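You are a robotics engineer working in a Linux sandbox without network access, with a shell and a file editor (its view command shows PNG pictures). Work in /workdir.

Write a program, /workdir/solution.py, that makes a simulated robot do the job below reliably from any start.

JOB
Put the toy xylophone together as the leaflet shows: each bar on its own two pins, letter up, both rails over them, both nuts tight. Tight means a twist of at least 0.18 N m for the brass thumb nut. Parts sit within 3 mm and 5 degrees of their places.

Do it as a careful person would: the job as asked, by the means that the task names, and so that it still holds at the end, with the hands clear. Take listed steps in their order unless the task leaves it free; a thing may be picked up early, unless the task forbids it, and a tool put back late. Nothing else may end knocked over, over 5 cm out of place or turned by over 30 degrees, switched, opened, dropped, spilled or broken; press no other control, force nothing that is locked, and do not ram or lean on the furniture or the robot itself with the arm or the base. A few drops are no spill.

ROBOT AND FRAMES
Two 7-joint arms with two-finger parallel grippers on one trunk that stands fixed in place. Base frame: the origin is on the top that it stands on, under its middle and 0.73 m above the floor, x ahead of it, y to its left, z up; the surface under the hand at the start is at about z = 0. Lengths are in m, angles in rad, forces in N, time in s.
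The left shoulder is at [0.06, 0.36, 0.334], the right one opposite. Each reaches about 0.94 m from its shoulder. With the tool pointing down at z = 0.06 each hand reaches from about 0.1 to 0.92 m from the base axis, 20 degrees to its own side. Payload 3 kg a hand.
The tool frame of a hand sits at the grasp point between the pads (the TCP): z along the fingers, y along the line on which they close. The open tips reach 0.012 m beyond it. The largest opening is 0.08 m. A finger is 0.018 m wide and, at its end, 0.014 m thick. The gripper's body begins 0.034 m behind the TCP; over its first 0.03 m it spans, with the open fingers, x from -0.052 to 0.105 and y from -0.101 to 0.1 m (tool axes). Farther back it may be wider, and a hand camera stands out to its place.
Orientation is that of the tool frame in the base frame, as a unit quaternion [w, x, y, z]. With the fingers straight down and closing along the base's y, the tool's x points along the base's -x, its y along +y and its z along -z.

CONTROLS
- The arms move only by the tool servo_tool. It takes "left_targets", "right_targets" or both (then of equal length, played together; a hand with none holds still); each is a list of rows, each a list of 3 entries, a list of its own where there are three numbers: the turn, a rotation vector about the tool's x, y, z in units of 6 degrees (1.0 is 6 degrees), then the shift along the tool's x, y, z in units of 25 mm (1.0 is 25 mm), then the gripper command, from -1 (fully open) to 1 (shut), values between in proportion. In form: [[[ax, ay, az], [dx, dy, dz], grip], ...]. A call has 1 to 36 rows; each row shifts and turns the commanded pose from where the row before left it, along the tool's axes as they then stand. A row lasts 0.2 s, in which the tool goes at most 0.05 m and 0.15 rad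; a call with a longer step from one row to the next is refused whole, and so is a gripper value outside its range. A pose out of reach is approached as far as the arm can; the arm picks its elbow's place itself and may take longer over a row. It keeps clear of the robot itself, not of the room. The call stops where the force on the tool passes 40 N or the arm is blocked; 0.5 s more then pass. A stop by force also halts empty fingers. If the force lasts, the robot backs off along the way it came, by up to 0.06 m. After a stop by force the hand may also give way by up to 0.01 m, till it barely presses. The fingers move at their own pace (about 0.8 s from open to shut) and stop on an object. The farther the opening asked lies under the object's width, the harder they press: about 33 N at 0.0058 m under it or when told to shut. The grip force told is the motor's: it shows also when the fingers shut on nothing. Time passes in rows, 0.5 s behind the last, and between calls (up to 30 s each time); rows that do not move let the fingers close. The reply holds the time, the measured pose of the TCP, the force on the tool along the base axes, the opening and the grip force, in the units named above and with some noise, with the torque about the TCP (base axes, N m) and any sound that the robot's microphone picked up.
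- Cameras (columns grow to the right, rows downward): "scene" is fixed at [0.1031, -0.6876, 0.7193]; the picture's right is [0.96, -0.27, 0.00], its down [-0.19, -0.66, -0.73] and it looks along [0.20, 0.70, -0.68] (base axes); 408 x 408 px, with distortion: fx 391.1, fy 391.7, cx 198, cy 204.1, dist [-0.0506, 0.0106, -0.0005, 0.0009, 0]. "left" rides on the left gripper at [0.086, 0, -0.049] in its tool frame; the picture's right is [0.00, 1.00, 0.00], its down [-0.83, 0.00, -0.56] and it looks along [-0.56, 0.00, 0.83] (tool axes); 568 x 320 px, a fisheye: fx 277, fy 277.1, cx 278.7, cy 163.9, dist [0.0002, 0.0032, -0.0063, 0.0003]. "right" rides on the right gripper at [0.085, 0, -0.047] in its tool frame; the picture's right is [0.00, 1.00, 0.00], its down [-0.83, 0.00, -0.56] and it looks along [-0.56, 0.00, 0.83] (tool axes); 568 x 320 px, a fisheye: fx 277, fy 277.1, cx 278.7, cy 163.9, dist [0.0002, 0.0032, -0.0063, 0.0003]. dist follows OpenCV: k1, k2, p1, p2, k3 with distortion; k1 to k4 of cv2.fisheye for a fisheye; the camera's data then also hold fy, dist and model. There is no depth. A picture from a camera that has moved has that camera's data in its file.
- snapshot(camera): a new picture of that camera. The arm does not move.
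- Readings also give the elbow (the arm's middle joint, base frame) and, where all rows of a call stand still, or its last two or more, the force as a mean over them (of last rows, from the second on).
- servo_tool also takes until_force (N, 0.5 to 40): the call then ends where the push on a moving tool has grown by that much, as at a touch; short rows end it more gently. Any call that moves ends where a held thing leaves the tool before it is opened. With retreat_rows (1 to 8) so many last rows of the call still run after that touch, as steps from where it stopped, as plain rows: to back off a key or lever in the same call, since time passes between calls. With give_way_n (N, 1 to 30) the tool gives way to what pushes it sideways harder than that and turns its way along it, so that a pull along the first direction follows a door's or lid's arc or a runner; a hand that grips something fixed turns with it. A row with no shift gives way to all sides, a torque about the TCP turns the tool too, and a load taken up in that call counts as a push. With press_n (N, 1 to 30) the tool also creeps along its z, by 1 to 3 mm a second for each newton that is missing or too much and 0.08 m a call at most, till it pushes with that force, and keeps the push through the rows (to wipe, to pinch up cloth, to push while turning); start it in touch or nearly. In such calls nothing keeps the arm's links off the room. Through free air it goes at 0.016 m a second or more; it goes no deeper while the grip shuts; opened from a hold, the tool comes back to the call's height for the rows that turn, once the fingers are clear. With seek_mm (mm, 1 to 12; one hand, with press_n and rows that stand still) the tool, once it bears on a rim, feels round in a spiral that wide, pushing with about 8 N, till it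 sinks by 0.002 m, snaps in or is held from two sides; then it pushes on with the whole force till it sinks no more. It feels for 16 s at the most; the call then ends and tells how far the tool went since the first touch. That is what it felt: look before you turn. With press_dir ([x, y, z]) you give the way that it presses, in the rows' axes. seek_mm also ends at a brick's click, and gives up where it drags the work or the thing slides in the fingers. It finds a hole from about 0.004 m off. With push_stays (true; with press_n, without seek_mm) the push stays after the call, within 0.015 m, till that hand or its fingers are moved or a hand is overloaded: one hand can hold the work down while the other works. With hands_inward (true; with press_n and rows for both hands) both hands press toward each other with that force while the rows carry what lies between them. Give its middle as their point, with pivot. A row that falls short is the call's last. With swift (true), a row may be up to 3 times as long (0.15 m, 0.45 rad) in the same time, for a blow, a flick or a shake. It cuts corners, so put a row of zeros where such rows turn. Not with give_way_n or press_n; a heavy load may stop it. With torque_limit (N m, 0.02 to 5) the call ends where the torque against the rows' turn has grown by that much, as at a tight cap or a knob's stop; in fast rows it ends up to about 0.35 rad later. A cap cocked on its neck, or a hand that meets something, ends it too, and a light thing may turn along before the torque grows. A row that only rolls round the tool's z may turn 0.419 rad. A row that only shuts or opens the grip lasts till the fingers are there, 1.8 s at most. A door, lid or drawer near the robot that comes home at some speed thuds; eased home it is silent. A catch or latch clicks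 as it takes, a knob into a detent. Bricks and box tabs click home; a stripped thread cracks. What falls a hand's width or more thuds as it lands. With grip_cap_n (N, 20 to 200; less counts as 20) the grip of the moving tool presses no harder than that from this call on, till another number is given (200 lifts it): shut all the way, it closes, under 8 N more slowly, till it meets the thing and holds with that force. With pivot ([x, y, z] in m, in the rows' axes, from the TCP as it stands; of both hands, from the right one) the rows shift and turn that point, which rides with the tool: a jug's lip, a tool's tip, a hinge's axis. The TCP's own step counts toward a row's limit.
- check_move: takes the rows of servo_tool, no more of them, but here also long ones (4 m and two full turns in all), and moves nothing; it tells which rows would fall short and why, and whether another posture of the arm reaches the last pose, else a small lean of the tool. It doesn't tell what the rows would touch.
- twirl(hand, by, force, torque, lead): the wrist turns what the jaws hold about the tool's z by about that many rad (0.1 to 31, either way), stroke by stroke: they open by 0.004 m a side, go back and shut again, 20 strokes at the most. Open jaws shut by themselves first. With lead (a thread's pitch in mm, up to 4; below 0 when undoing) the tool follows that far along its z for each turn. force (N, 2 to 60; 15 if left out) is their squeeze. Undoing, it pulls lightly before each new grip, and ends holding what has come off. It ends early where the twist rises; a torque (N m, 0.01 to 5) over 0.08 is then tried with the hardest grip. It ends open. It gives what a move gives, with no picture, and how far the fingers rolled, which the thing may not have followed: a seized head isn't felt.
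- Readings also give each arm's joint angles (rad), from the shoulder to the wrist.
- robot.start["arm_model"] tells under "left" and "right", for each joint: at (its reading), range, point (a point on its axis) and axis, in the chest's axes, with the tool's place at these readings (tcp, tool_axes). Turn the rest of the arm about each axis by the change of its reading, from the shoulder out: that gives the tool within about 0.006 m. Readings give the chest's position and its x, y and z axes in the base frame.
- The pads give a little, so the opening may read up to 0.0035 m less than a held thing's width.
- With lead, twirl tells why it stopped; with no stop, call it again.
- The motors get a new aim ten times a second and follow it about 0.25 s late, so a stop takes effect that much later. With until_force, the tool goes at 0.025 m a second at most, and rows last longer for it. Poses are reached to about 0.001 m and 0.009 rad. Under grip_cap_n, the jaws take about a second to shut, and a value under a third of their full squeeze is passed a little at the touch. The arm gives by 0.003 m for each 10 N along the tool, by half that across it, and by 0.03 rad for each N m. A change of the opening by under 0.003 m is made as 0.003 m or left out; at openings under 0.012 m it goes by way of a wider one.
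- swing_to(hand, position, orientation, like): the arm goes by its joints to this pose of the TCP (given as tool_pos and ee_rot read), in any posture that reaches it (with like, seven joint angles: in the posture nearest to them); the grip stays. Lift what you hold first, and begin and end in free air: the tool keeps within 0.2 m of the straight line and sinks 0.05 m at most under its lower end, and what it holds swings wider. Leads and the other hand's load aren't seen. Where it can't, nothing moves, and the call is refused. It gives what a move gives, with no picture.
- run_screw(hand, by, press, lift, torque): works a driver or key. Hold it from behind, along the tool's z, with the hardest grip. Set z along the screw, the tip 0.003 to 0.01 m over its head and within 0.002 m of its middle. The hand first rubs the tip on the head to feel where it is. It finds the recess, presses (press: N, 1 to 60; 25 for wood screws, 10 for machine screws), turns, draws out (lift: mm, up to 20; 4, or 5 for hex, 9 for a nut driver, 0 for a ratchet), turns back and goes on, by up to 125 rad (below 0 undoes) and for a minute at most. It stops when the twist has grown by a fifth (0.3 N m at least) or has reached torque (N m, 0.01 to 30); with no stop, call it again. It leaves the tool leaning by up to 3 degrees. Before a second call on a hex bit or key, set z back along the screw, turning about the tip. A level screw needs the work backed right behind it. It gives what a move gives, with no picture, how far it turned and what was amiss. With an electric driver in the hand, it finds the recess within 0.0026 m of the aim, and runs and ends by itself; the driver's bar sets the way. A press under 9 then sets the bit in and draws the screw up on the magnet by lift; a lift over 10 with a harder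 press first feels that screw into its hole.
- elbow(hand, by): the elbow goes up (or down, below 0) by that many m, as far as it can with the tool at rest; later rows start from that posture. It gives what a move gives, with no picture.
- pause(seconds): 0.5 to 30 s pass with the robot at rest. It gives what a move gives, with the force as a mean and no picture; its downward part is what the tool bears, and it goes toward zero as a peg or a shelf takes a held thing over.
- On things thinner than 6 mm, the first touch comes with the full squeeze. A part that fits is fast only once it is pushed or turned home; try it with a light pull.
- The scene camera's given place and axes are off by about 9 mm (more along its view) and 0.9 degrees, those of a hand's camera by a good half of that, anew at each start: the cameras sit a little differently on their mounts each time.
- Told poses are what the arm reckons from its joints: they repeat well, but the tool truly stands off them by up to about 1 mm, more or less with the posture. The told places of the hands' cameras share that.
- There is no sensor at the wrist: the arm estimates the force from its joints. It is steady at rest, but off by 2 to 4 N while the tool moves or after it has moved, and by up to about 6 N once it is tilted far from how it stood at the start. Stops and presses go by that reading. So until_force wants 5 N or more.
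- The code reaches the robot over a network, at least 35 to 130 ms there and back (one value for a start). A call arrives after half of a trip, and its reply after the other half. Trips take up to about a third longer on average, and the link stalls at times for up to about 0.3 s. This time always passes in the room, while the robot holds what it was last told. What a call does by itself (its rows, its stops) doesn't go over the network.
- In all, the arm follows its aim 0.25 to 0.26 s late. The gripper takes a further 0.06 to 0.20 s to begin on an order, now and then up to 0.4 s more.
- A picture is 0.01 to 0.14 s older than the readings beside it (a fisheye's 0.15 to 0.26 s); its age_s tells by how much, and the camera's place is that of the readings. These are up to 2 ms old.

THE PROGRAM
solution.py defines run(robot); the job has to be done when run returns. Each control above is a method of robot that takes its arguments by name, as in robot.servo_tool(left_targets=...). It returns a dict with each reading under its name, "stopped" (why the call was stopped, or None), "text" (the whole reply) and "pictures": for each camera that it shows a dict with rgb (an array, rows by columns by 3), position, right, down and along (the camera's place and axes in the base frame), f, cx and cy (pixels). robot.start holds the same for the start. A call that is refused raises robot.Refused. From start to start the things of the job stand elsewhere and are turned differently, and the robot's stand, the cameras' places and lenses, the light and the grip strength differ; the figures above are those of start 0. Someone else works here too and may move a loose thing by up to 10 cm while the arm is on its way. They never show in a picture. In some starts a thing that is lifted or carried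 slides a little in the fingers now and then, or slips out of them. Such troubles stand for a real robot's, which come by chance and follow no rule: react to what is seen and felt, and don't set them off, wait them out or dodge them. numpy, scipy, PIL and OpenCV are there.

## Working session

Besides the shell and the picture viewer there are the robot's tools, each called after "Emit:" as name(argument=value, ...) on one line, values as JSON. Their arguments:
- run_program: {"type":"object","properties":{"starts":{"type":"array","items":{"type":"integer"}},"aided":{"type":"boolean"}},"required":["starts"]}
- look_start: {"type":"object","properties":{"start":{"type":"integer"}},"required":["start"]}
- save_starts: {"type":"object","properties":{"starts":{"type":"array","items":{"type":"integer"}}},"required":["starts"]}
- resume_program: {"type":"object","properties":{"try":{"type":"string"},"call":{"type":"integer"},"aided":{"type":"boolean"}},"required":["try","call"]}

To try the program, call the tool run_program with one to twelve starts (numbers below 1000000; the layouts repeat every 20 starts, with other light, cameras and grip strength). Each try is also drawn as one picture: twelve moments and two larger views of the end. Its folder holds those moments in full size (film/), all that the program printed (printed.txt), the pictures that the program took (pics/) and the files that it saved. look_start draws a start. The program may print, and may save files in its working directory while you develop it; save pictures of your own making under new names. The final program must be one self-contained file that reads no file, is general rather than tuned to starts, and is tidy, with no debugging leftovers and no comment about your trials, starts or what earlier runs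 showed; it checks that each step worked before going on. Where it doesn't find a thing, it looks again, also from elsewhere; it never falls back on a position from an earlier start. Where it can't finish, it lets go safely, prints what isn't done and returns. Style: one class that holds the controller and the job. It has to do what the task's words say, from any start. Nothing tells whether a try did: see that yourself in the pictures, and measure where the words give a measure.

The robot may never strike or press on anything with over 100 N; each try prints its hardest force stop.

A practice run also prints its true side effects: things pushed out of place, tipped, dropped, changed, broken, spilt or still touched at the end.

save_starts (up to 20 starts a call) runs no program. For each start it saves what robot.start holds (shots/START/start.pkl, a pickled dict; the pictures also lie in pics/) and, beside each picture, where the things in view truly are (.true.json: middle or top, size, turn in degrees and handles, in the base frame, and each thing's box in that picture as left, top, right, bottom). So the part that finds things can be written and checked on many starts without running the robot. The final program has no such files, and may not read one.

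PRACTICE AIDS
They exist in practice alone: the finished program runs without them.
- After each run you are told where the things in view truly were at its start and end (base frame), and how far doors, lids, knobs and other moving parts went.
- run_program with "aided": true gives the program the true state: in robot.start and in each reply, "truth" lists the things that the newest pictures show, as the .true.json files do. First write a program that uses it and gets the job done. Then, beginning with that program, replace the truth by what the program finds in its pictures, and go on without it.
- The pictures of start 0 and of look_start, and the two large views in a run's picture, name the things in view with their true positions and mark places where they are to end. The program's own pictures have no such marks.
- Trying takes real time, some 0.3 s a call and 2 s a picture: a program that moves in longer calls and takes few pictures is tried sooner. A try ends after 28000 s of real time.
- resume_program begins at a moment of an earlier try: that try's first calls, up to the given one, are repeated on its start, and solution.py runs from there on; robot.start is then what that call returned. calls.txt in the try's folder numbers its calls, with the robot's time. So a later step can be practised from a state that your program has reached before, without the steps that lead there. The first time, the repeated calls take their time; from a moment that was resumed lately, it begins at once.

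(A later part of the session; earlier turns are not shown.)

View /tmp/a.png

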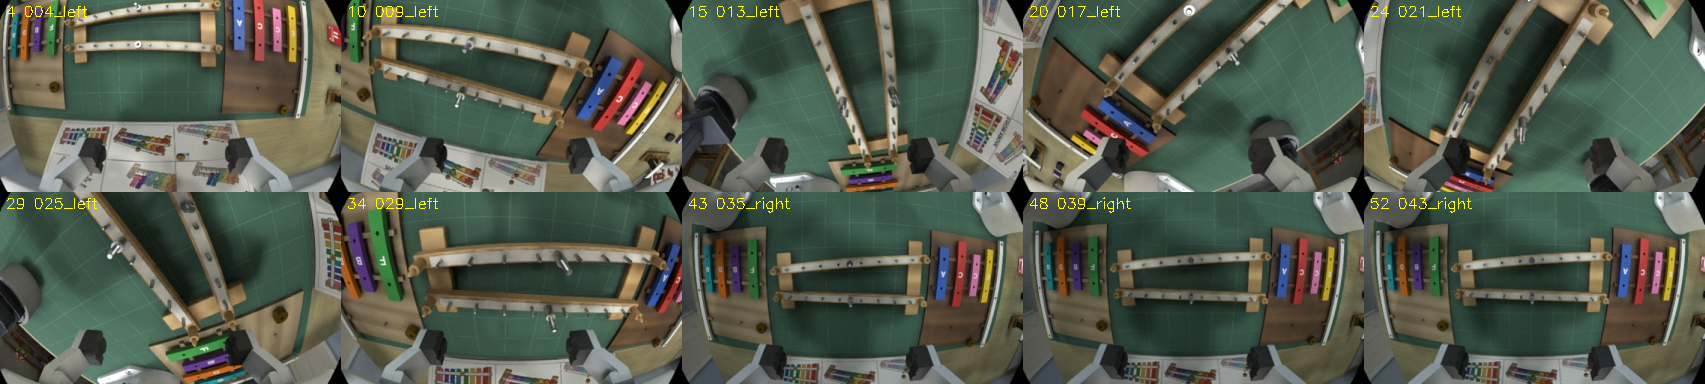

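```bash
cd /workdir/dev; ls; ls ../runs | tail -15; cat src/c_job.py | head -330
```

```text
base.py
cam.py
e1.py
e2.py
e3.py
e4.py
e5.py
ed.py
final.sh
final_v8.py
final_v9.py
geo.py
kin.py
m1.py
m10.py
m11.py
m12.py
m13.py
m14.py
m2.py
m3.py
m4.py
m5.py
m6.py
m7.py
m8.py
m9.py
mk.sh
mont.py
off.py
pf.py
src
src_v1
src_v2
src_v3
src_v4
src_v5
src_v6
src_v7
src_v8
src_v9
sum.sh
sum2.py
t1.py
t10.py
t11.py
t12.py
t13.py
t14.py
t15.py
t16.py
t17.py
t18.py
t19.py
t2.py
t20.py
t21.py
t22.py
t23.py
t24.py
t25.py
t26.py
t27.py
t28.py
t29.py
t3.py
t30.py
t31.py
t32.py
t33.py
t34.py
t4.py
t5.py
t6.py
t7.py
t8.py
t9.py
v.sh
vis0.py
wrap.py
041_start41
042_start41
043_start101
044_start101
045_start110
045_start111
045_start112
045_start113
045_start114
045_start115
045_start116
045_start117
045_start118
045_start119
045_start41
    # ------------------------------------------------------------ finding

    def spot(self, subject, view):
        """Searches the view for the subject and takes its rough pose from there; gives the support."""
        best = Record(support=0.0, merit=0.0, pose=subject.pose)
        for guess in self.search(subject, view):
            subject.pose = guess.pose
            if subject.kind == "nut":
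                support = 2 * guess.score
            else:
                support = self.fit(subject, [view], (8, 8, 10, 1, 1, 3), (8, 6, 4, 3, 2))
            if support + 0.5 * guess.score > best.merit:
                best = Record(support=support, merit=support + 0.5 * guess.score, pose=subject.pose)
            if support > 0.75:
                break
        subject.pose = best.pose
        return best.support

    def hand_for(self, place):
        """The hand that is to go there, with the other one out of its way."""
        busy = [hand for hand in SIDES if self.load[hand]]
        hand = busy[0] if busy else "left" if place[1] > 0 else "right"
        self.park(self.other(hand))
        return hand

    def measure(self, part):
        """Finds from three sides how a part lies, in whatever attitude; False if it isn't about there."""
        spot, views = np.array([*part.pose[:2, 3], 0.025]), []
        hand, height = self.hand_for(spot), 0.14 + 0.7 * part.solids[0].half[0]
        for yaw in (90, 0, -90, 180):
            view = len(views) < 3 and self.look(hand, spot, height, (yaw - 25, yaw + 25), lean=0)
            views += [view] if view else []
        best, enough = Record(support=0.0, pose=part.pose), 0.65 if part.kind == "nut" else 0.5
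        for cloud in self.hulls(part, views):
            for guess in [best.pose, *attitudes(part, cloud)]:
                part.pose = guess
                support = self.fit(part, views, (6, 6, 6, 20, 20, 3), (12, 9, 7, 5, 4, 3, 2))
                if support > best.support:
                    best = Record(support=support, pose=part.pose)
            if best.support > 0.75:
                break
        part.pose = best.pose
        if part.kind == "bar":
            self.read_letter(part, views)
        if part.kind == "rail":
            part.pose = min(part.pose, part.pose @ DOWNWARD, key=tilt_of)
        return best.support > enough

    def look_for(self, subject, spot, yaws):
        """Whether the subject is found, and measured, in a view from high over the spot."""
        view = self.look(self.hand_for(spot), spot, 0.32, yaws)
        support = self.spot(subject, view) if view else 0
        return support > 0.55 if subject is self.frame else support > 0.2 and self.measure(subject)

    def locate(self, subject):
        """Looks for the subject where it was last seen, then all over the table and at last under the frame."""
        spots, ways = [np.array([x, y, 0.02]) for x, y in LOOKOUTS], ((0, 180), (90, -90))
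        if subject.pose is not None:
            last = np.array([*subject.pose[:2, 3], 0.02])
            spots = [last] + sorted(spots, key=lambda spot: np.linalg.norm(spot - last))
        if any(self.look_for(subject, spot, yaws) for yaws, spot in product(ways, spots)):
            return
        if subject is not self.frame:
            near = np.copysign(1, carry(inverse(self.frame.pose), spots[0])[1])
            for side in (near, -near):
                self.draw_frame(self.way_aside(-side * LEEWAY))
                bared = carry(self.frame.pose, np.array([0, side * 0.1, 0.02]))
                if any(self.look_for(subject, bared, yaws) for yaws in ways):
                    return
        raise RuntimeError(f"the {subject.name} is nowhere to be seen")

    def refind(self, part):
        if not self.measure(part):
            self.locate(part)

    def views_round(self, hand):
        """Three views between which only the last joint turns, so that the arm's own errors stay the same."""
        views, middle = [], self.arms[hand].limits[:, 6].mean()
        for roll in middle + np.array([2.1, 0, -2.1]) * np.copysign(1, self.posture(hand)[6] - middle):
            if self.go(hand, np.r_[self.posture(hand)[:6], roll], 0):
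                views.append(self.snap(hand))
        return views

    def calibrate(self, hand):
        """Finds how the hand's camera sits on its mount, from views round two places over the frame."""
        self.park(self.other(hand))
        for _ in range(3):
            frame, views = level(self.frame.pose, 0), []
            ends = sorted((carry(frame, np.array([x, 0, 0])) for x in (-0.05, 0.05)), key=lambda end: end[0])
            if self.travel(hand, [pose(ends[0] + 0.17 * Z, Z * yaw) @ DOWNWARD for yaw in range(6)]) is not None:
                views += self.views_round(hand)
                self.slide(hand, pose(ends[1] + 0.13 * Z, turn_of(self.tool(hand))))
                views += self.views_round(hand)
            self.frame.pose, self.mount[hand] = frame, np.eye(4)
            if len(views) > 3 and self.fit(self.frame, views, (8, 8, 0.1, 0.1, 0.1, 3),
                                           (18, 15, 12, 10, 7, 5, 5, 4, 3, 3), calibrate=True) > 0.6:
                return
            self.mount[hand] = np.eye(4)
            self.locate(self.frame)
        raise RuntimeError(f"the {hand} camera's pictures don't agree with the frame")

    def survey(self, parts):
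        """Looks over both sides of the table for the parts; those of one name go one to a side."""
        for side in (1, -1) if parts else ():
            spot = np.array([0.35, side * 0.3, 0.02])
            view, names = self.look(self.hand_for(spot), spot, 0.36, (0, 180)), set()
            for part in parts:
                if view and part.pose is None and part.name not in names:
                    if self.spot(part, view) > (0.6 if part.kind == "nut" else 0.75):
                        names.add(part.name)
                    else:
                        part.pose = None

    def find_leaflet(self):
        """Looks for the leaflet's foot; till that is found, the arms keep off the back of the table."""
        for y in (0.02, 0.14, -0.1):
            spot = np.array([0.44, y, 0.0])
            view = self.look(self.hand_for(spot), spot, 0.33, (0,))
            for guess in self.search(self.leaflet, view) if view else []:
                if guess.pose[0, 3] > 0.4:
                    self.leaflet.pose = guess.pose
                    return

    def follow_frame(self, view):
        """Measures the frame in the view; False if it isn't about where it was."""
        before = self.frame.pose = level(self.frame.pose, 0)
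        if self.fit(self.frame, [view], (3, 3, 1, 0.3, 0.3, 1), (12, 8, 5, 3, 3)) > 0.5:
            return True
        self.frame.pose = before
        return False

    def follow(self, part, view, slack=(5, 5, 3, 2, 2, 3)):
        """Measures a part in the view; False if it isn't about where it was."""
        before, slack = part.pose, (0.1, *slack[1:]) if shows_no_holes(part) else slack
        if self.fit(part, [view], slack, (16, 12, 8, 5, 3, 3)) > 0.5:
            return True
        part.pose = before
        return False

    def follow_load(self, hand, view):
        """Measures how the hand holds its load, which may have slid or tipped between the fingers."""
        part = self.load[hand]
        shifts = [AS_IT_IS, AS_IT_IS, pose(4 * MM * Z)]
        shifts += [pose(turn=Y * tipped * DEG) for tipped in (10, -10, 20, -20, 30, -30, 45, -45)]
        for tries, shift in enumerate(shifts):
            part.pose = view.tool @ shift @ part.in_hand
            if self.follow(part, view, (0.1 if tries and part.kind != "nut" else 5, 1.5, 2, 1, 4, 1)):
                part.in_hand = inverse(view.tool) @ part.pose
                return True
        return False

    # ------------------------------------------------------------ taking and setting down

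    def obstruction(self, tool, opening, part):
        """A dislike that grows with how deep the hand would run into the table or the toy on its way down."""
        depths, solids = [], self.others(part)
        for points, margin, floor in zip(hand_points(opening), (0, 4 * MM), (0, 12 * MM)):
            points = carry(tool, points)
            entry = ray_entries(tool[:3, 3] + 20 * Z, points, grown(solids, margin)).min()
            depths += [max(0, 20 * (1 - entry)), 2 * max(0, floor - points[:, 2].min())]
        return 4 * (max(depths) > 1.5 * MM) + sum(depths) / (3 * MM)

    def grips(self, part):
        """Ways to take the part as it lies, best first: the tool's pose in its axes and its width there."""
        ways = nut_grips(part) if part.kind == "nut" else side_grips(part)
        grips = [Record(pose=grip @ turn, width=width, dislike=dislike)
                 for grip, width, dislike in ways for turn in (AS_IT_IS, HALF_TURN)]
        release = raised(self.frame.pose @ part.seat, part.drop)
        for grip in grips:
            tool = part.pose @ grip.pose
            grip.dislike += self.obstruction(tool, grip.width + 14 * MM, part)
            grip.dislike += max(0, PEG_TOP * MM - carry(tool, hand_points(0)[1])[:, 2].min()) / (20 * MM)
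            if part.kind == "bar" and tilt_of(DOWNWARD @ grip.pose) < 1 * DEG:
                grip.dislike += 0.5 * self.obstruction(release @ grip.pose, grip.width + 7 * MM, part)
            grip.dislike += 0.2 * max(0, -grip.pose[2, 0])      # to stand it up, the camera would have to dip
            for miss in inverse(tool) @ np.reshape(part.misses, (-1, 4, 4)):
                grip.dislike += 2 * np.exp(-np.sum((miss[:3, 3] / 0.015) ** 2) - (angle_of(miss) / 0.3) ** 2)
        return sorted(grips, key=lambda grip: grip.dislike)

    def way_aside(self, aside):
        """How far the frame has to go sideways to stand so much beside its first place."""
        return aside + carry(inverse(self.frame.pose), self.frame.home[:3, 3])[1]

    def draw_frame(self, shift):
        """Draws the frame sideways by the stud on that side, or by the nut on it."""
        frame = level(self.frame.pose, 0)
        stud = pose([0, np.copysign(beam_y(0), shift) * MM, (STUD_TOP - 9) * MM + TIP])
        grips, hand = [stud @ turn @ DOWNWARD for turn in (AS_IT_IS, HALF_TURN)], self.hand_for(frame[:3, 3])
        self.set_jaws(hand, 0.04)
        index = self.travel(hand, [frame @ grip for grip in grips], HOVER - stud[2, 3])
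        if index is not None and self.follow_frame(self.snap(hand)):
            start = self.frame.pose @ grips[index]
            if self.slide(hand, start, **GENTLY):
                self.set_jaws(hand, 0, squeeze=20)
                self.slide(hand, pose(shift * frame[:3, 1]) @ start, step=0.004, until_force=15)
                self.set_jaws(hand, 0.04)
                self.frame.pose = self.tool(hand) @ inverse(grips[index])
        self.rise(hand)
        if not self.follow_frame(self.snap(hand)):
            self.locate(self.frame)

    def make_room(self, part):
        """Draws the frame aside if it keeps the fingers from getting round a part on the table."""
        frame, dislikes, part.pose = self.frame.pose, {}, settled(part)
        for shift in [0, *self.way_aside(LEEWAY * np.linspace(-1, 1, 7))]:
            self.frame.pose = frame @ pose(shift * Y)
            dislikes[shift] = self.grips(part)[0].dislike + 3 * (shift != 0) + abs(shift) / 0.04
        self.frame.pose, shift = frame, min(dislikes, key=dislikes.get)
        if shift and lowest_point(placed(part.solids[:2], part.pose)) < (BOARD_TOP + 4) * MM:
            self.draw_frame(shift)

    def reach_for(self, part):
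        """Brings a hand over the part, the nearer one if it can; gives the hand and its grip, or Nones."""
        part.pose = settled(part)
        near, grips = self.hand_for(part.pose[:3, 3]), self.grips(part)
        goals = [part.pose @ grip.pose for grip in grips]
        for hand in (near, self.other(near)):
            self.park(self.other(hand))
            index = self.travel(hand, goals, HOVER - goals[0][2, 3], [grip.dislike for grip in grips])
            if index is not None:
                return hand, grips[index]
        part.misses.append(goals[0])
        return None, None

    def straddle(self, hand, part, grip):
        """Lowers the open fingers round the part, watching it; False if it has moved or they can't get there."""
        self.set_jaws(hand, grip.width + 14 * MM)
        for gap in (0.035, 0.0):
            view = self.snap(hand)
            if not self.follow(part, view):
                part.misses.append(part.pose @ grip.pose)
                return False
            part.pose = settled(part)
            goal = part.pose @ grip.pose @ pose(-gap * Z)
            self.slide(hand, goal, **({"step": 0.012} if gap and grip.dislike < 4 else GENTLY))
            short = np.linalg.norm(self.tool(hand)[:3, 3] - goal[:3, 3])
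            if short > (5 if part.kind == "rail" else 3) * MM:
                part.misses.append(part.pose @ grip.pose)
                self.fell_short.append(self.posture(hand))
                return False
        if self.tool(hand)[2, 3] > goal[2, 3] + 1 * MM:     # the tips bear on something and couldn't close freely
            self.slide(hand, raised(self.tool(hand), 1.5 * MM))
        if part.kind == "bar" and abs(part.pose[2, 2]) > 0.7:
            self.read_letter(part, [view])
            grip.pose = inverse(part.pose) @ goal
        return True

    def way_off_foot(self, hand, part):
        """The shift that takes the part's nearest end clear of the arm's foot, which could catch it."""
        ends = carry(part.pose, np.outer([-1, 1], X) * part.solids[0].half)
        away = min((ends - self.arms[hand].points[0]) * [1, 1, 0], key=np.linalg.norm)
        return unit(away) * max(0, 0.108 - np.linalg.norm(away))

    def pick(self, part):
        """Takes a part from above by its sides; gives the hand that holds it, or None."""
        hand, grip = self.reach_for(part)
        if hand is None:
            return None
        if self.straddle(hand, part, grip):
            away = self.way_off_foot(hand, part)
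            if part.home is None:
                part.home = pose(away) @ level(part.pose, lowest_point(placed(part.solids[:2], part.pose)))
            self.load[hand], part.in_hand, part.width = part, inverse(grip.pose), grip.width
            self.set_jaws(hand, 0)
            if not self.holds(hand):
                part.misses.append(self.tool(hand))
            elif away.any():
                self.slide(hand, pose(away + 7 * MM * Z) @ self.tool(hand), **GENTLY)
        if self.holds(hand):
            self.rise(hand)
        if self.holds(hand):
            self.follow_load(hand, self.snap(hand))
            return hand
        self.let_go(hand)
        return None

    def let_go(self, hand):
        part, self.load[hand] = self.load[hand], None
        if part:
            part.pose = self.tool(hand) @ part.in_hand
            self.set_jaws(hand, part.width + 7 * MM)
        self.rise(hand)

    def clearings(self, hand, part):
        """Level poses on the barest patches of the mat with room for the part and the hand, best first."""
        room = [solid("box", "mat", [0, 0, 0], [max(130, 2 * part.solids[0].half[0] / MM + 30), 80, 0])]
        spot = np.array([0.33, SIDES[hand] * 0.06, 0.0])
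        view, found = self.look(hand, spot, 0.3, (0, 180)), []
        points, shown = self.map_of(thing("mat", "mat", room, {"mat"}, 0), view or self.snap(hand))
        for yaw in np.arange(0, 180, 30) * DEG:
            bare = cv2.filter2D(shown, -1, footprint(room, yaw).clip(0), borderType=cv2.BORDER_CONSTANT)
            bare = ndimage.gaussian_filter(bare, 6) + bare - 0.5 * np.linalg.norm(points - spot, axis=-1)
            for _ in range(3):
                at = np.unravel_index(bare.argmax(), bare.shape)
                found.append(Record(score=bare[at], pose=pose(points[at], Z * yaw)))
                bare[np.linalg.norm(points - points[at], axis=-1) < 0.05] = -1
        for place in found:
            grips = [raised(place.pose @ turn, 4.5 * MM) @ top_grip(part) for turn in (AS_IT_IS, HALF_TURN)]
            place.score -= min(self.obstruction(grip, 0.04, part) for grip in grips) > 1
        return [place.pose for place in sorted(found, key=lambda place: -place.score)]

    def lower(self, hand, places):
        """Lowers the load onto one of the places, as near to upright as it can be; False if none is reached."""
        part, ways = self.load[hand], []
        lean = unit(np.cross(part.in_hand[:3, 2], -Z)) * np.arccos(np.clip(-part.in_hand[2, 2], -1, 1))
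        angle = np.linalg.norm(lean)
        for (rank, place), turn, share in product(enumerate(places), (AS_IT_IS, HALF_TURN),
                                                  np.linspace(1, 0, int(angle / (3 * DEG)) + 1)):
            lying = turn @ DOWNWARD @ pose(turn=share * lean) @ pose(turn=turn_of(part.in_hand))
            goal = raised(place @ lying, -lowest_point(placed(part.solids[:2], lying))) @ inverse(part.in_hand)
            blocked = self.obstruction(raised(goal, 2.5 * MM), part.width + 8 * MM, part)
            ways.append(Record(goal=goal, dislike=0.15 * rank + 3 * (1 - share) * angle + blocked))
        ways = sorted(ways, key=lambda way: way.dislike)[:16]
        depth = max(HOVER - ways[0].goal[2, 3], CLEAR + 0.01)
        index = self.travel(hand, [way.goal for way in ways], depth, [way.dislike for way in ways])
        if index is None or not self.holds(hand):
            return False
        if self.slide(hand, raised(ways[index].goal, 0.015), step=0.012):
            self.slide(hand, raised(ways[index].goal, -1 * MM), step=0.002, until_force=6)
        lying = self.tool(hand) @ part.in_hand
        if part.kind != "nut" and abs(lying[2, 1]) > 0.7:       # on its edge: a finger tips it onto its back
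            self.set_jaws(hand, part.width + 7 * MM)
            over = 2 * MM * Z - 16 * MM * unit(lying[:3, 2] * [1, 1, 0])
            self.slide(hand, pose(over) @ self.tool(hand), step=0.002, until_force=8)
        return True

    def set_down(self, hand):
        """Puts a bar or rail back where it came from, or else the load on a bare patch of the mat."""
        part, down = self.load[hand], False
        for homeward in (True, False, False, True):
```

```bash
cd /workdir/dev; cat off.py; ls ../runs/045_start112 ../runs/045_start112/pics; cat ../runs/045_start112/calls.txt | cut -c1-200; cat src/e_run.py; cat final.sh mk.sh
```

```text
import sys,pickle,time,glob; sys.path.insert(0,'/workdir/dev')
import numpy as np
src=''.join(open(f).read() for f in sorted(glob.glob('/workdir/dev/src/[a-d]_*.py')))
exec(compile(src,'sol','exec'))
from mont import mont
np.set_printoptions(precision=2,suppress=True,linewidth=200)
class Fake:
    Refused=RuntimeError
    def __init__(s,start): s.start=start
def old_views(job,L):
    V=[]
    for tag,c,r in L[1:]:
        job.now.update(r['state']); lens=r['pictures'][c]
        V.append(Record(tag=tag,hand=c,lens=lens,told=job.told_camera(lens),tool=job.tool(c),fingers=placed(finger_solids(0.08),job.tool(c))))
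    return V
def draw(job,view,subjects,scale=2,reach=2):
    im=cv2.resize(view.lens['rgb'][...,::-1],None,fx=scale,fy=scale,interpolation=cv2.INTER_CUBIC)
    for s in subjects:
        e=job.edges(s,view,reach)
        if e:
            for u,k,o in zip(e.spots,e.strength,e.offsets):
                cv2.circle(im,tuple(((u+.5)*scale-.5).round().astype(int)),1 if scale>1.6 else 0,(0,255,0) if k>0 and abs(o)<1.2 else (0,0,255),-1)
    return im
def replay(run):
    D=pickle.load(open(f'/workdir/runs/{run}/log.pkl','rb')); job=Xylophone(Fake(D['start'])); job.D=D
    return job
def named(job,name): return [p for p in [job.frame,job.leaflet]+job.bars+job.rails+job.nuts if p.name==name][0]
def setup(job,k,after=True):
    f=job.D['fits'][k]; job.mount=dict(f['mount']); job.frame.pose=f['frame']
    job.frame.solids=make_frame().solids+[s for s in f['solids'] if s.trust<1]
    V=[job.D['views'][i] for i in f['views']]; job.load={h:None for h in SIDES}
    for v in V: v.fingers=placed(finger_solids(v.opening),v.tool)
    if f['load']: p=named(job,f['load'][0]); p.in_hand=f['load'][1]; job.load[V[0].hand]=p
    s=named(job,f['name']); s.pose=f['after' if after else 'before']
    return s,V,f
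def show(run,groups,scale=1.5,cols=2,out='/tmp/a.png'):
    job=replay(run); ims=[]
    for g in groups:
        im=None
        for k in np.atleast_1d(g):
            s,V,f=setup(job,k); v=V[0]
            if im is None: im=cv2.resize(v.lens['rgb'][...,::-1],None,fx=scale,fy=scale,interpolation=cv2.INTER_CUBIC); y=16
            e=job.edges(s,v,2)
            if e:
                for u,kk,o in zip(e.spots,e.strength,e.offsets): cv2.circle(im,tuple(((u+.5)*scale-.5).round().astype(int)),1,(0,255,0) if kk>0 and abs(o)<1.5 else (0,0,255),-1)
            cv2.putText(im,f"#{k} {s.name} {f['support']:.2f}",(4,y),0,0.5,(0,255,255),1); y+=16
        ims.append(im)
    mont(ims,out,cols,1)
../runs/045_start112:
calls.txt
film
film.png
pics
printed.txt
solution.py

../runs/045_start112/pics:
000_left.json
000_left.png
000_right.json
000_right.png
000_scene.json
000_scene.png
004_left.json
004_left.png
009_left.json
009_left.png
013_left.json
013_left.png
017_left.json
017_left.png
021_left.json
021_left.png
025_left.json
025_left.png
029_left.json
029_left.png
035_right.json
035_right.png
039_right.json
039_right.png
043_right.json
043_right.png
1 1.1 s swing_to
2 2.7 s swing_to
3 3.8 s pause
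4 3.9 s snapshot
5 7.8 s swing_to
6 9.0 s swing_to
7 10.1 s pause
8 10.2 s snapshot
9 13.8 s swing_to
10 14.9 s pause
11 15.0 s snapshot
12 18.6 s swing_to
13 19.7 s pause
14 19.8 s snapshot
15 21.6 s servo_tool
16 22.7 s swing_to
17 23.8 s pause
18 23.9 s snapshot
19 27.5 s swing_to
20 28.6 s pause
21 28.7 s snapshot
22 32.3 s swing_to
23 33.4 s pause
24 33.5 s snapshot
25 37.5 s swing_to
26 39.3 s swing_to
27 41.7 s swing_to
28 42.8 s pause
29 42.9 s snapshot
30 46.3 s swing_to
31 47.4 s pause
32 47.5 s snapshot
33 51.0 s swing_to
34 52.1 s pause
35 52.2 s snapshot
36 54.3 s servo_tool
37 55.5 s servo_tool
38 57.5 s swing_to


def run(robot):
    job = Xylophone(robot)
    try:
        job.assemble()
        print("The xylophone is put together.")
    except Exception as trouble:        # whatever stopped the job, the hands have to let go
        print(f"Stopped: {trouble}. Not done: {', '.join(part.name for part in job.parts if not part.done)}.")
    job.clear_hands()
#!/bin/bash
cd /workdir/dev; python3 - <<'P'
import glob
a,b,c,d,e=[open(f).read().strip('\n') for f in sorted(glob.glob('src/[a-e]_*.py'))]
open('/workdir/solution.py','w').write(a+'\n\n\n# ---------------------------------------------------------------- the robot\n\n'+b+'\n\n'+c+'\n\n'+d+'\n\n\n'+e+'\n')
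P
python3 -m py_compile /workdir/solution.py
#!/bin/bash
# usage: mk.sh main_file   (dev build)
cd /workdir/dev; cat src/[a-d]_*.py wrap.py $1 > ../solution.py; python3 -m py_compile ../solution.py
```

```bash
cd /workdir/dev; cat src/b_job.py
```

```text
class Xylophone:
    """The controller of both arms and the job that they do."""

    def __init__(self, robot):
        self.robot, self.now = robot, dict(robot.start)
        self.chance, self.refused, self.fell_short = np.random.default_rng(0), [], []
        chest = pose(self.now["chest position"])
        chest[:3, :3] = np.transpose(self.now["chest axes"])
        self.arms = {hand: make_arm(self.now["arm_model"][hand], chest) for hand in SIDES}
        self.jaws = {hand: -1.0 for hand in SIDES}
        self.load = {hand: None for hand in SIDES}
        self.mount = {hand: np.eye(4) for hand in SIDES}
        self.camera_in_tool = {hand: inverse(self.tool(hand)) @ self.told_camera(self.now["pictures"][hand])
                               for hand in SIDES}
        self.frame, self.leaflet = make_frame(), make_leaflet()
        self.bars = [make_bar(*bar) for bar in BARS]
        self.rails, self.nuts = ([make(side) for side in (-1, 1)] for make in (make_rail, make_nut))
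        self.parts = self.bars + self.rails + self.nuts

    # ------------------------------------------------------------ moving

    def tool(self, hand):
        w, *vector = self.now[hand + "_ee_rot"]
        return pose(self.now[hand + "_tool_pos"], Rotation.from_quat([*vector, w]).as_rotvec())

    def posture(self, hand):
        return np.array(self.now[hand + "_joint angles"], float)

    def call(self, control, **arguments):
        """Runs a control and keeps its readings; True if nothing stopped it."""
        reply = getattr(self.robot, control)(**arguments)
        self.now.update(reply)
        return not reply["stopped"]

    def slide(self, hand, goal, step=0.02, **feel):
        """Moves the tool straight to the goal; True if it got there."""
        start = self.tool(hand)
        way = inverse(start) @ goal
        shift, turn = way[:3, 3], turn_of(way)
        count = int(max(np.linalg.norm(shift) / step, np.linalg.norm(turn) / 0.1)) + 1
        rows = [[list(turn / count / (6 * DEG)),
                 list(shift @ pose(turn=turn * k / count)[:3, :3] / count / 0.025), self.jaws[hand]]
                for k in range(count)]
        for first in range(0, count, 36):
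            if not self.call("servo_tool", **{hand + "_targets": rows[first:first + 36]}, **feel):
                return False
        miss = inverse(goal) @ self.tool(hand)
        return np.linalg.norm(miss[:3, 3]) < 4 * MM and angle_of(miss) < 2 * DEG

    def roll(self, hand, angle, step, **feel):
        """Rolls the tool about its own z, clockwise for a thing below it."""
        count = int(np.ceil(abs(angle) / step - 1e-6))
        rows = [[[0, 0, angle / count / (6 * DEG)], [0, 0, 0], self.jaws[hand]]] * count
        return self.call("servo_tool", **{hand + "_targets": rows}, **feel)

    def room_to_roll(self, hand):
        arm = self.arms[hand]
        return abs(arm.limits[int(arm.axes[6] @ arm.tool[:3, 2] > 0), 6] - self.posture(hand)[6])

    def set_jaws(self, hand, opening, squeeze=200):
        self.jaws[hand] = float(np.clip(1 - opening / 0.04, -1, 1))
        self.call("servo_tool", **{hand + "_targets": [[[0, 0, 0], [0, 0, 0], self.jaws[hand]]]}, grip_cap_n=squeeze)

    def above(self, hand, tool, by):
        """The pose so much higher; near the shoulder, where the arm can't fold that far, also farther out."""
        out = (tool[:3, 3] - self.arms[hand].points[0]) * [1, 1, 0]
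        return pose(Z * by + unit(out) * max(0, 0.24 - np.linalg.norm(out))) @ tool

    def rise(self, hand):
        """Lifts the tool, and with it the lowest end of its load, clear of the toy."""
        tool, part = self.tool(hand), self.load[hand]
        lacking = HOVER - tool[2, 3]
        if part:
            lacking = max(lacking, CLEAR + 0.01 - lowest_point(placed(part.solids[:1], tool @ part.in_hand)))
        if lacking > 5 * MM:
            high = self.above(hand, tool, lacking)
            if not np.allclose(high, raised(tool, lacking)):
                self.slide(hand, raised(tool, lacking / 2), step=0.012)
            self.slide(hand, high, step=0.012)

    def gaps(self, hand, postures, floor):
        """Each posture's gaps to the room, its gaps to the robot itself, and its kinematics."""
        arm, other, part = self.arms[hand], self.other(hand), self.load[hand]
        load = NO_LOAD
        if part:
            along = np.linspace(-1, 1, 9)[:, None] * part.solids[0].half[0] * X
            load = np.c_[carry(part.in_hand, along), np.full(9, 0.013)]
        chain = forward(arm, postures)
        middles, radii = balls(*chain, load)
        rest, rest_radii = balls(*forward(self.arms[other], self.posture(other)[None]))
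        room = [(middles[..., 2] - radii).min(1) - floor, ball_gaps(middles, radii, rest, rest_radii) - 0.06,
                *self.side_gaps(middles, radii)]
        far = middles[:, FOREARM], radii[FOREARM]
        column = arm.points[0] - np.linspace(0.05, 0.3, 6)[:, None] * Z
        mast = np.linspace(0.02, 0.4, 9)[:, None] * Z
        bulge = 0.045 * np.maximum(0, -np.sin(postures[:, 4]))      # the forearm's, toward the shoulder
        own = [ball_gaps(*far, column[None], 0.085), ball_gaps(*far, mast[None], 0.01),
               ball_gaps(*far, middles[:, SHOULDER], radii[SHOULDER]) - bulge]
        return np.array(room), np.array(own), chain

    def side_gaps(self, middles, radii):
        """The gaps to the leaflet, to the window sill behind it and to what stands beside the mat."""
        edge, half = (pose([0.45, 0, 0]), 0.3) if self.leaflet.pose is None else (self.leaflet.pose, 0.225)
        x, y, z = np.moveaxis(carry(inverse(edge), middles), -1, 0)
        blocks = ([z * np.sin(LEAN) - x * np.cos(LEAN), np.abs(y) - half, z - 0.265],
                  [0.16 - x, z - 0.3], [0.58 - np.abs(y), z - 0.125])
        return [corner_gaps(beyond, radii) for beyond in blocks]

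    def risk(self, hand, postures, floor=CLEAR):
        """A cost that grows toward the room, the robot, the joints' ends and refused postures; and the hits."""
        room, own, chain = self.gaps(hand, postures, floor)
        limits = self.arms[hand].limits
        cost = (2 * np.logaddexp(0, (BERTHS - room) / (0.006 + BERTHS / 4)).sum(0)
                + 1.4 * np.logaddexp(0, -own / 0.012).sum(0)
                + 2 * np.exp(-np.minimum(postures - limits[0], limits[1] - postures) / 0.12).sum(1))
        for refused in self.refused:
            cost += 2 * np.exp(-(distance(postures - refused) / 0.4) ** 2)
        return cost, (room[:-1].min(0) < 0) | (own.min(0) < 0), chain

    @staticmethod
    def other(hand):
        return "right" if hand == "left" else "left"

    def choices(self, hand, goals, depth, dislike):
        """Postures, best first, from which the tool can go down by depth to one of the goals."""
        arm, found = self.arms[hand], []
        for index in np.argsort(dislike):
            if found and dislike[index] > max(found[0].cost - 1, min(dislike)):
                break
            seeds = self.chance.uniform(*arm.limits, (600, 7))
            seeds[:100] = self.posture(hand) + self.chance.normal(0, 0.4, (100, 7)) * [1, 1, 1, 1, 1, 1, 5]
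            high, good = solve(arm, self.above(hand, goals[index], depth) if depth else goals[index], seeds)
            low, reached = solve(arm, goals[index], high)
            cost = (0.4 if self.load[hand] else 0.15) * distance(high - self.posture(hand))
            cost += dislike[index] + 0.3 * distance(low - high)
            if not depth:       # views agree best when taken from like postures
                cost += 0.5 * np.linalg.norm((high - self.posture(hand))[:, :6], axis=1)
            for postures, floor in ((high, CLEAR), (low, -1)):
                risk, hits, chain = self.risk(hand, postures, floor)
                cost += risk + 0.02 / (np.linalg.svd(jacobian(*chain), compute_uv=False)[:, -1] + 0.01)
                good &= reached & ~hits
            found += [Record(cost=c, posture=q, index=index) for c, q in zip(cost[good], high[good])]
            found.sort(key=lambda choice: choice.cost)
        return found

    def route(self, hand, end, shake):
        """Postures that lead clear of everything to the end, with a load kept low and level; or None."""
        start, limits, loaded = self.posture(hand), self.arms[hand].limits, bool(self.load[hand])
        legs = int(distance(end - start) / (0.45 if loaded else 0.9) + shake) + 1
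        each = 8 if loaded else 6
        shares = np.arange(each * legs + 1) / each
        blend = np.clip(1 - np.abs(shares[:, None] - np.arange(legs + 1)), 0, 1)

        def with_ends(flat):
            return np.vstack([start, flat.reshape(-1, 7), end])

        def cost_and_slope(flat):
            stops = with_ends(flat)
            probes = (blend @ stops)[:, None] + np.vstack([np.zeros(7), 1e-5 * np.eye(7)])
            cost, _, (tools, _, _) = self.risk(hand, probes.reshape(-1, 7))
            if loaded:
                cost += 8 * (1 + tools[:, 2, 2]) + ((tools[:, 2, 3] - HOVER) / 0.04) ** 2
            cost, steps = cost.reshape(-1, 8) / each, np.diff(stops, axis=0)
            slope = blend.T @ (cost[:, 1:] - cost[:, :1]) / 1e-5
            pull = 2 * steps * JOINT_WEIGHTS ** 2
            return cost[:, 0].sum() + np.sum(pull * steps), (slope[1:-1] - 2 * np.diff(pull, axis=0)).ravel()

        flat = (np.linspace(start, end, legs + 1)[1:-1] + self.chance.normal(0, 0.3 * shake, 7)).ravel()
        if legs > 1:
            flat = minimize(cost_and_slope, flat, jac=True, method="L-BFGS-B", options={"maxiter": 80},
                            bounds=np.tile(limits.T + [0.08, -0.08], (legs - 1, 1))).x
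        room = self.gaps(hand, blend @ with_ends(flat), CLEAR)[0]
        clear = np.all(room.min(1) > np.c_[room[:, [0, -1]], BERTHS / 2].min(1) - 2 * MM)
        return with_ends(flat)[1:] if clear else None

    def swing(self, hand, posture, splits=2):
        """Goes by the joints to the posture, in shorter swings if a long one is refused."""
        tool = forward(self.arms[hand], posture[None])[0][0]
        x, y, z, w = Rotation.from_matrix(tool[:3, :3]).as_quat()
        try:
            return self.call("swing_to", hand=hand, position=list(tool[:3, 3]), orientation=[w, x, y, z],
                             like=list(posture))
        except self.robot.Refused:
            self.refused.append(posture)
            halves = (self.posture(hand) + posture) / 2, posture
            return splits > 0 and all(self.swing(hand, half, splits - 1) for half in halves)

    def go(self, hand, posture, tries):
        stops = self.route(hand, posture, min(tries, 2))
        return stops is not None and all(self.swing(hand, stop) for stop in stops)

    def travel(self, hand, goals, depth=0.0, dislike=None):
        """Takes the tool through free air to the best goal, or depth above it; gives its index, or None."""
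        self.rise(hand)
        self.refused = self.fell_short[-6:]
        for tries in range(7):
            if self.load[hand] and not self.holds(hand):
                self.let_go(hand)
                break
            choices = self.choices(hand, goals, depth, dislike or [0] * len(goals))[:3 * tries + 1]
            if not choices:
                break
            if self.go(hand, choices[-1].posture, tries):
                return choices[-1].index
        return None

    def park(self, hand):
        """Takes an arm out of the other one's way; False if it found no way there."""
        self.rise(hand)
        self.refused = []
        return distance(self.posture(hand) - REST) < 0.3 or any(self.go(hand, REST, tries) for tries in range(7))

    def holds(self, hand):
        part = self.load[hand]
        return bool(part) and 5 * MM < self.now[hand + "_opening"] < part.width + 3 * MM

    # ------------------------------------------------------------ seeing

    @staticmethod
    def told_camera(lens):
        axes = np.stack([lens["right"], lens["down"], lens["along"]], 1)
        return pose(lens["position"], turn_of(axes))

    def snap(self, hand, aim=None):
        self.call("pause", seconds=0.5)
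        lens = self.robot.snapshot(camera=hand)["pictures"][hand]
        return Record(hand=hand, lens=lens, told=self.told_camera(lens), tool=self.tool(hand), aim=aim,
                      fingers=placed(finger_solids(self.now[hand + "_opening"]), self.tool(hand)))

    def camera(self, view):
        return view.told @ self.mount[view.hand]

    def project(self, view, points):
        return pixels(view.lens, carry(inverse(self.camera(view)), points))

    def viewpoint(self, hand, spot, yaw, height, lean=20 * DEG):
        """The tool's pose from which its camera, this high above the spot, looks at it."""
        tool = pose(turn=Z * yaw) @ pose(turn=Y * lean) @ DOWNWARD
        camera = tool @ self.camera_in_tool[hand]
        sight = camera[:3, 2] - 0.08 * camera[:3, 1]
        tool[:3, 3] = spot + sight * height / sight[2] - camera[:3, 3]
        return tool

    def look(self, hand, spot, height, yaws=(0, 90, 180, -90), lean=20 * DEG):
        """A view of the spot from above, or None if the hand can't get there."""
        ways = list(product(yaws, (0, -15, 15, 30), (0, 0.06)))
        goals = [self.viewpoint(hand, spot, yaw * DEG, height + up, lean + more * DEG) for yaw, more, up in ways]
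        index = self.travel(hand, goals, dislike=[abs(more) / 15 + up / 0.04 for _, more, up in ways])
        return None if index is None else self.snap(hand, spot)

    def others(self, subject):
        """The solids of all that is known to stand or lie on the table, but for the subject's."""
        lying = [other for other in (self.frame, *self.parts) if other.pose is not None and not other.done
                 and not any(other is this for this in (subject, *self.load.values()))]
        solids = [MAST_FOOT] + [s for other in lying for s in placed(other.solids, other.pose) if s.kind != "mouth"]
        return solids + ([] if self.leaflet.pose is None else placed([self.leaflet.sheet], self.leaflet.pose))

    def surroundings(self, subject, view):
        """The solids that may hide the subject in the view or stand behind it."""
        solids, part = view.fingers + self.others(subject), self.load[view.hand]
        if part and part is not subject:
            solids += placed([s for s in part.solids if s.kind != "mouth"], view.tool @ part.in_hand)
        return solids

    def edges(self, subject, view, reach):
        """Points of the subject's outline that the view should show, and the edges found near them."""
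        shapes = placed(subject.solids[:1] if shows_no_holes(subject) else subject.solids, subject.pose)
        eye = self.camera(view)[:3, 3]
        pieces = [outline(shape, eye) for shape in shapes]
        owner = np.repeat(np.arange(len(shapes)), [len(piece[0]) for piece in pieces])
        points, tangents, normals = (np.vstack(column) for column in zip(*pieces))
        spots = self.project(view, points)
        keep = in_picture(view.lens, spots)
        if keep.sum() < 5:
            return None
        owner, points, tangents, normals, spots = (a[keep] for a in (owner, points, tangents, normals, spots))
        solids, own = shapes + self.surroundings(subject, view), (owner, np.arange(len(owner)))
        stuffs, seen = np.array([s.stuff for s in solids]), True
        for shift in (-0.7 * MM, 0.7 * MM):
            entries = ray_entries(eye, points + shift * normals, solids)
            entries[own] = np.inf
            seen &= entries.min(0) > 0.995
        behind = np.where(np.isfinite(entries.min(0)), stuffs[entries.argmin(0)],
                          "mat" if subject is self.frame else "")
        seen &= behind != stuffs[owner]
        across = unit(self.project(view, points + 1e-4 * tangents) - spots)[:, ::-1] * [1, -1]
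        across *= np.sign(np.sum(across * (self.project(view, points + 1e-4 * normals) - spots), 1))[:, None]
        pairs = list(zip(stuffs[owner], behind))
        table = {pair: contrast(*pair) for pair in set(pairs)}
        offsets, strength = find_edges(view.lens, spots, across, np.array([table[p] for p in pairs]), reach)
        rates = np.stack([np.sum((self.project(view, points + 1e-5 * axis) - spots) * across, 1)
                          for axis in np.eye(3)], 1) / 1e-5
        trust = np.array([s.trust for s in shapes])[owner]
        return Record(points=points[seen], rates=rates[seen], offsets=offsets[seen], spots=spots[seen],
                      strength=strength[seen], trust=trust[seen])

    def fit(self, subject, views, slack, reaches, calibrate=False):
        """Moves the subject, and the camera on its mount if asked, till its outline lies on the edges.

        slack is how far it may be off: mm along and degrees about its axes. Gives the share of the
        outline that has an edge on it in the end: of the edges that fix its x or its y, whichever is less.
        """
        give = np.r_[np.array(slack) * np.repeat([MM, DEG], 3),
                     np.array([4, 4, 8, 8, 8, 8]) * (1e-3 if calibrate else 1e-9)]
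        moved, hand = np.zeros(12), views[0].hand
        for reach in reaches:
            found = [(view, self.edges(subject, view, reach)) for view in views]
            found = [(view, edges) for view, edges in found if edges]
            if sum(len(edges.points) for _, edges in found) < 15:
                return 0.0
            rates = np.vstack([np.hstack([self.twist_rates(subject.pose, edges),
                                          -self.twist_rates(self.camera(view), edges)])
                               for view, edges in found]) * give
            offsets, strength, trust = (np.concatenate([getattr(edges, name) for _, edges in found])
                                        for name in ("offsets", "strength", "trust"))
            step = np.zeros(12)
            for width in (1.0, 0.5, 0.25):
                weights = strength * trust / (1 + ((offsets - rates @ step) / (width * reach)) ** 2) / reach ** 2
                step = np.linalg.solve(rates.T @ (weights[:, None] * rates) + np.eye(12),
                                       rates.T @ (weights * offsets) - moved)
            moved += step
            subject.pose = subject.pose @ pose(*np.split((step * give)[:6], 2))
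            if calibrate:
                self.mount[hand] = self.mount[hand] @ pose(*np.split((step * give)[6:], 2))
        matched = (strength > 0) / (1 + ((offsets - rates @ step) / 2.5) ** 2)
        telling = trust[:, None] * unit(rates[:, :2] / give[:2])[:, give[:2] >= MM] ** 4
        return float(np.min(matched @ telling / (telling.sum(0) + 1)))

    @staticmethod
    def twist_rates(body, edges):
        """How the edges' offsets change as a body shifts along and turns about its own axes."""
        rates = edges.rates @ body[:3, :3]
        return np.hstack([rates, np.cross(carry(inverse(body), edges.points), rates)])

    def shows(self, subject, view, points):
        """How much the view looks like the subject at each point, from -0.4 up; 0 where it can't tell."""
        spots, eye = self.project(view, points), self.camera(view)[:3, 3]
        seen = in_picture(view.lens, spots)
        for shape in self.surroundings(subject, view):
            if shape.kind != "rod" and (shape.stuff in subject.looks or shape.pose[2, 3] > CLEAR):
                seen[seen] = np.isinf(ray_entries(eye, points[seen], grown([shape], 2 * MM))[0])
        columns, rows = np.moveaxis(np.round(spots).astype(int) * seen[..., None], -1, 0)
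        shown = likeness(view.lens["rgb"].astype(float), subject.looks) - 0.4
        if subject.kind == "rail":      # the floor and the robot are as pale, but broader
            broad = ndimage.minimum_filter(ndimage.uniform_filter(shown, 5), 33) > 0
            shown[ndimage.maximum_filter(broad, 41) & (shown > 0)] = 0
        return shown[rows, columns] * seen

    def map_of(self, subject, view):
        """Points all over the table at the subject's height, and how much they look like it."""
        points = grid(np.arange(0.0, 0.68, GRAIN), np.arange(-0.62, 0.66, GRAIN), subject.height)[:, :, 0]
        steep = unit(self.camera(view)[:3, 3] - points)[..., 2] > 0.42
        return points, (self.shows(subject, view, points) * steep).astype(np.float32)

    def search(self, subject, view, within=0.26):
        """Level poses near the view's aim where it shows the subject's colours and shape, best first."""
        points, shown = self.map_of(subject, view)
        if subject.kind == "nut":       # or any small hidden patch would pass for one
            shown[shown == 0] = -0.4
        first, last = {"frame": (0, 360), "leaflet": (-24, 25), "nut": (0, 1)}.get(subject.kind, (0, 180))
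        yaws = np.arange(first, last, 3) * DEG
        scores = np.array([cv2.filter2D(shown, -1, footprint(subject.solids, yaw),
                                        borderType=cv2.BORDER_CONSTANT) for yaw in yaws])
        best, found = scores.max(0) * (np.linalg.norm(points - view.aim, axis=-1) < within), []
        drop = subject.height if subject is self.frame else subject.solids[0].half[2]
        while len(found) < 8 and best.max() > 0.15:
            at = np.unravel_index(best.argmax(), best.shape)
            yaw = yaws[scores[:, at[0], at[1]].argmax()]
            found.append(Record(score=best[at], pose=pose(points[at] - Z * drop, Z * yaw)))
            best[np.linalg.norm(points - points[at], axis=-1) < 0.014] = 0
        return found

    def hulls(self, part, views):
        """The largest lumps of points near the part's last place that all the views show in its colours."""
        reach = np.arange(-1, 1, 0.02) * (part.solids[0].half[0] + 0.035)
        points = grid(part.pose[0, 3] + reach, part.pose[1, 3] + reach, np.arange(0, CLEAR, 2 * MM))
        inside, votes = np.ones(points.shape[:3], bool), np.zeros(points.shape[:3])
        for view in views:
            shown = self.shows(part, view, points[inside])
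            votes[inside] += shown > 0
            inside[inside] = shown >= 0
        inside &= votes >= 2
        lumps, _ = ndimage.label(ndimage.binary_dilation(inside, iterations=1 if part.kind == "nut" else 3))
        sizes = np.bincount(lumps[inside], minlength=1)
        return [points[inside & (lumps == label)] for label in np.argsort(-sizes)[:3] if sizes[label] >= 50]

    def read_letter(self, bar, views):
        """Turns the bar's pose the way that its letter stands; with none to be seen, that is underneath."""
        face, sign = grid(*[np.arange(10, -10, -0.25) * MM] * 2, 4.5 * MM)[:, :, 0], glyph(bar.letter)
        ways = [bar.pose @ over @ turn for over in (AS_IT_IS, DOWNWARD) for turn in (AS_IT_IS, HALF_TURN)]
        best, bar.pose = 0.55, max(ways, key=tilt_of)
        for way, view in product(ways, views):
            if unit(carry(inverse(way), self.camera(view)[:3, 3]))[2] > 0.3:
                paleness = np.log(colours_at(view.lens, self.project(view, carry(way, face))).min(-1) + 8)
                score = cv2.matchTemplate(paleness, sign, cv2.TM_CCOEFF_NORMED).max()
                if score > best:
                    best, bar.pose = score, way
```

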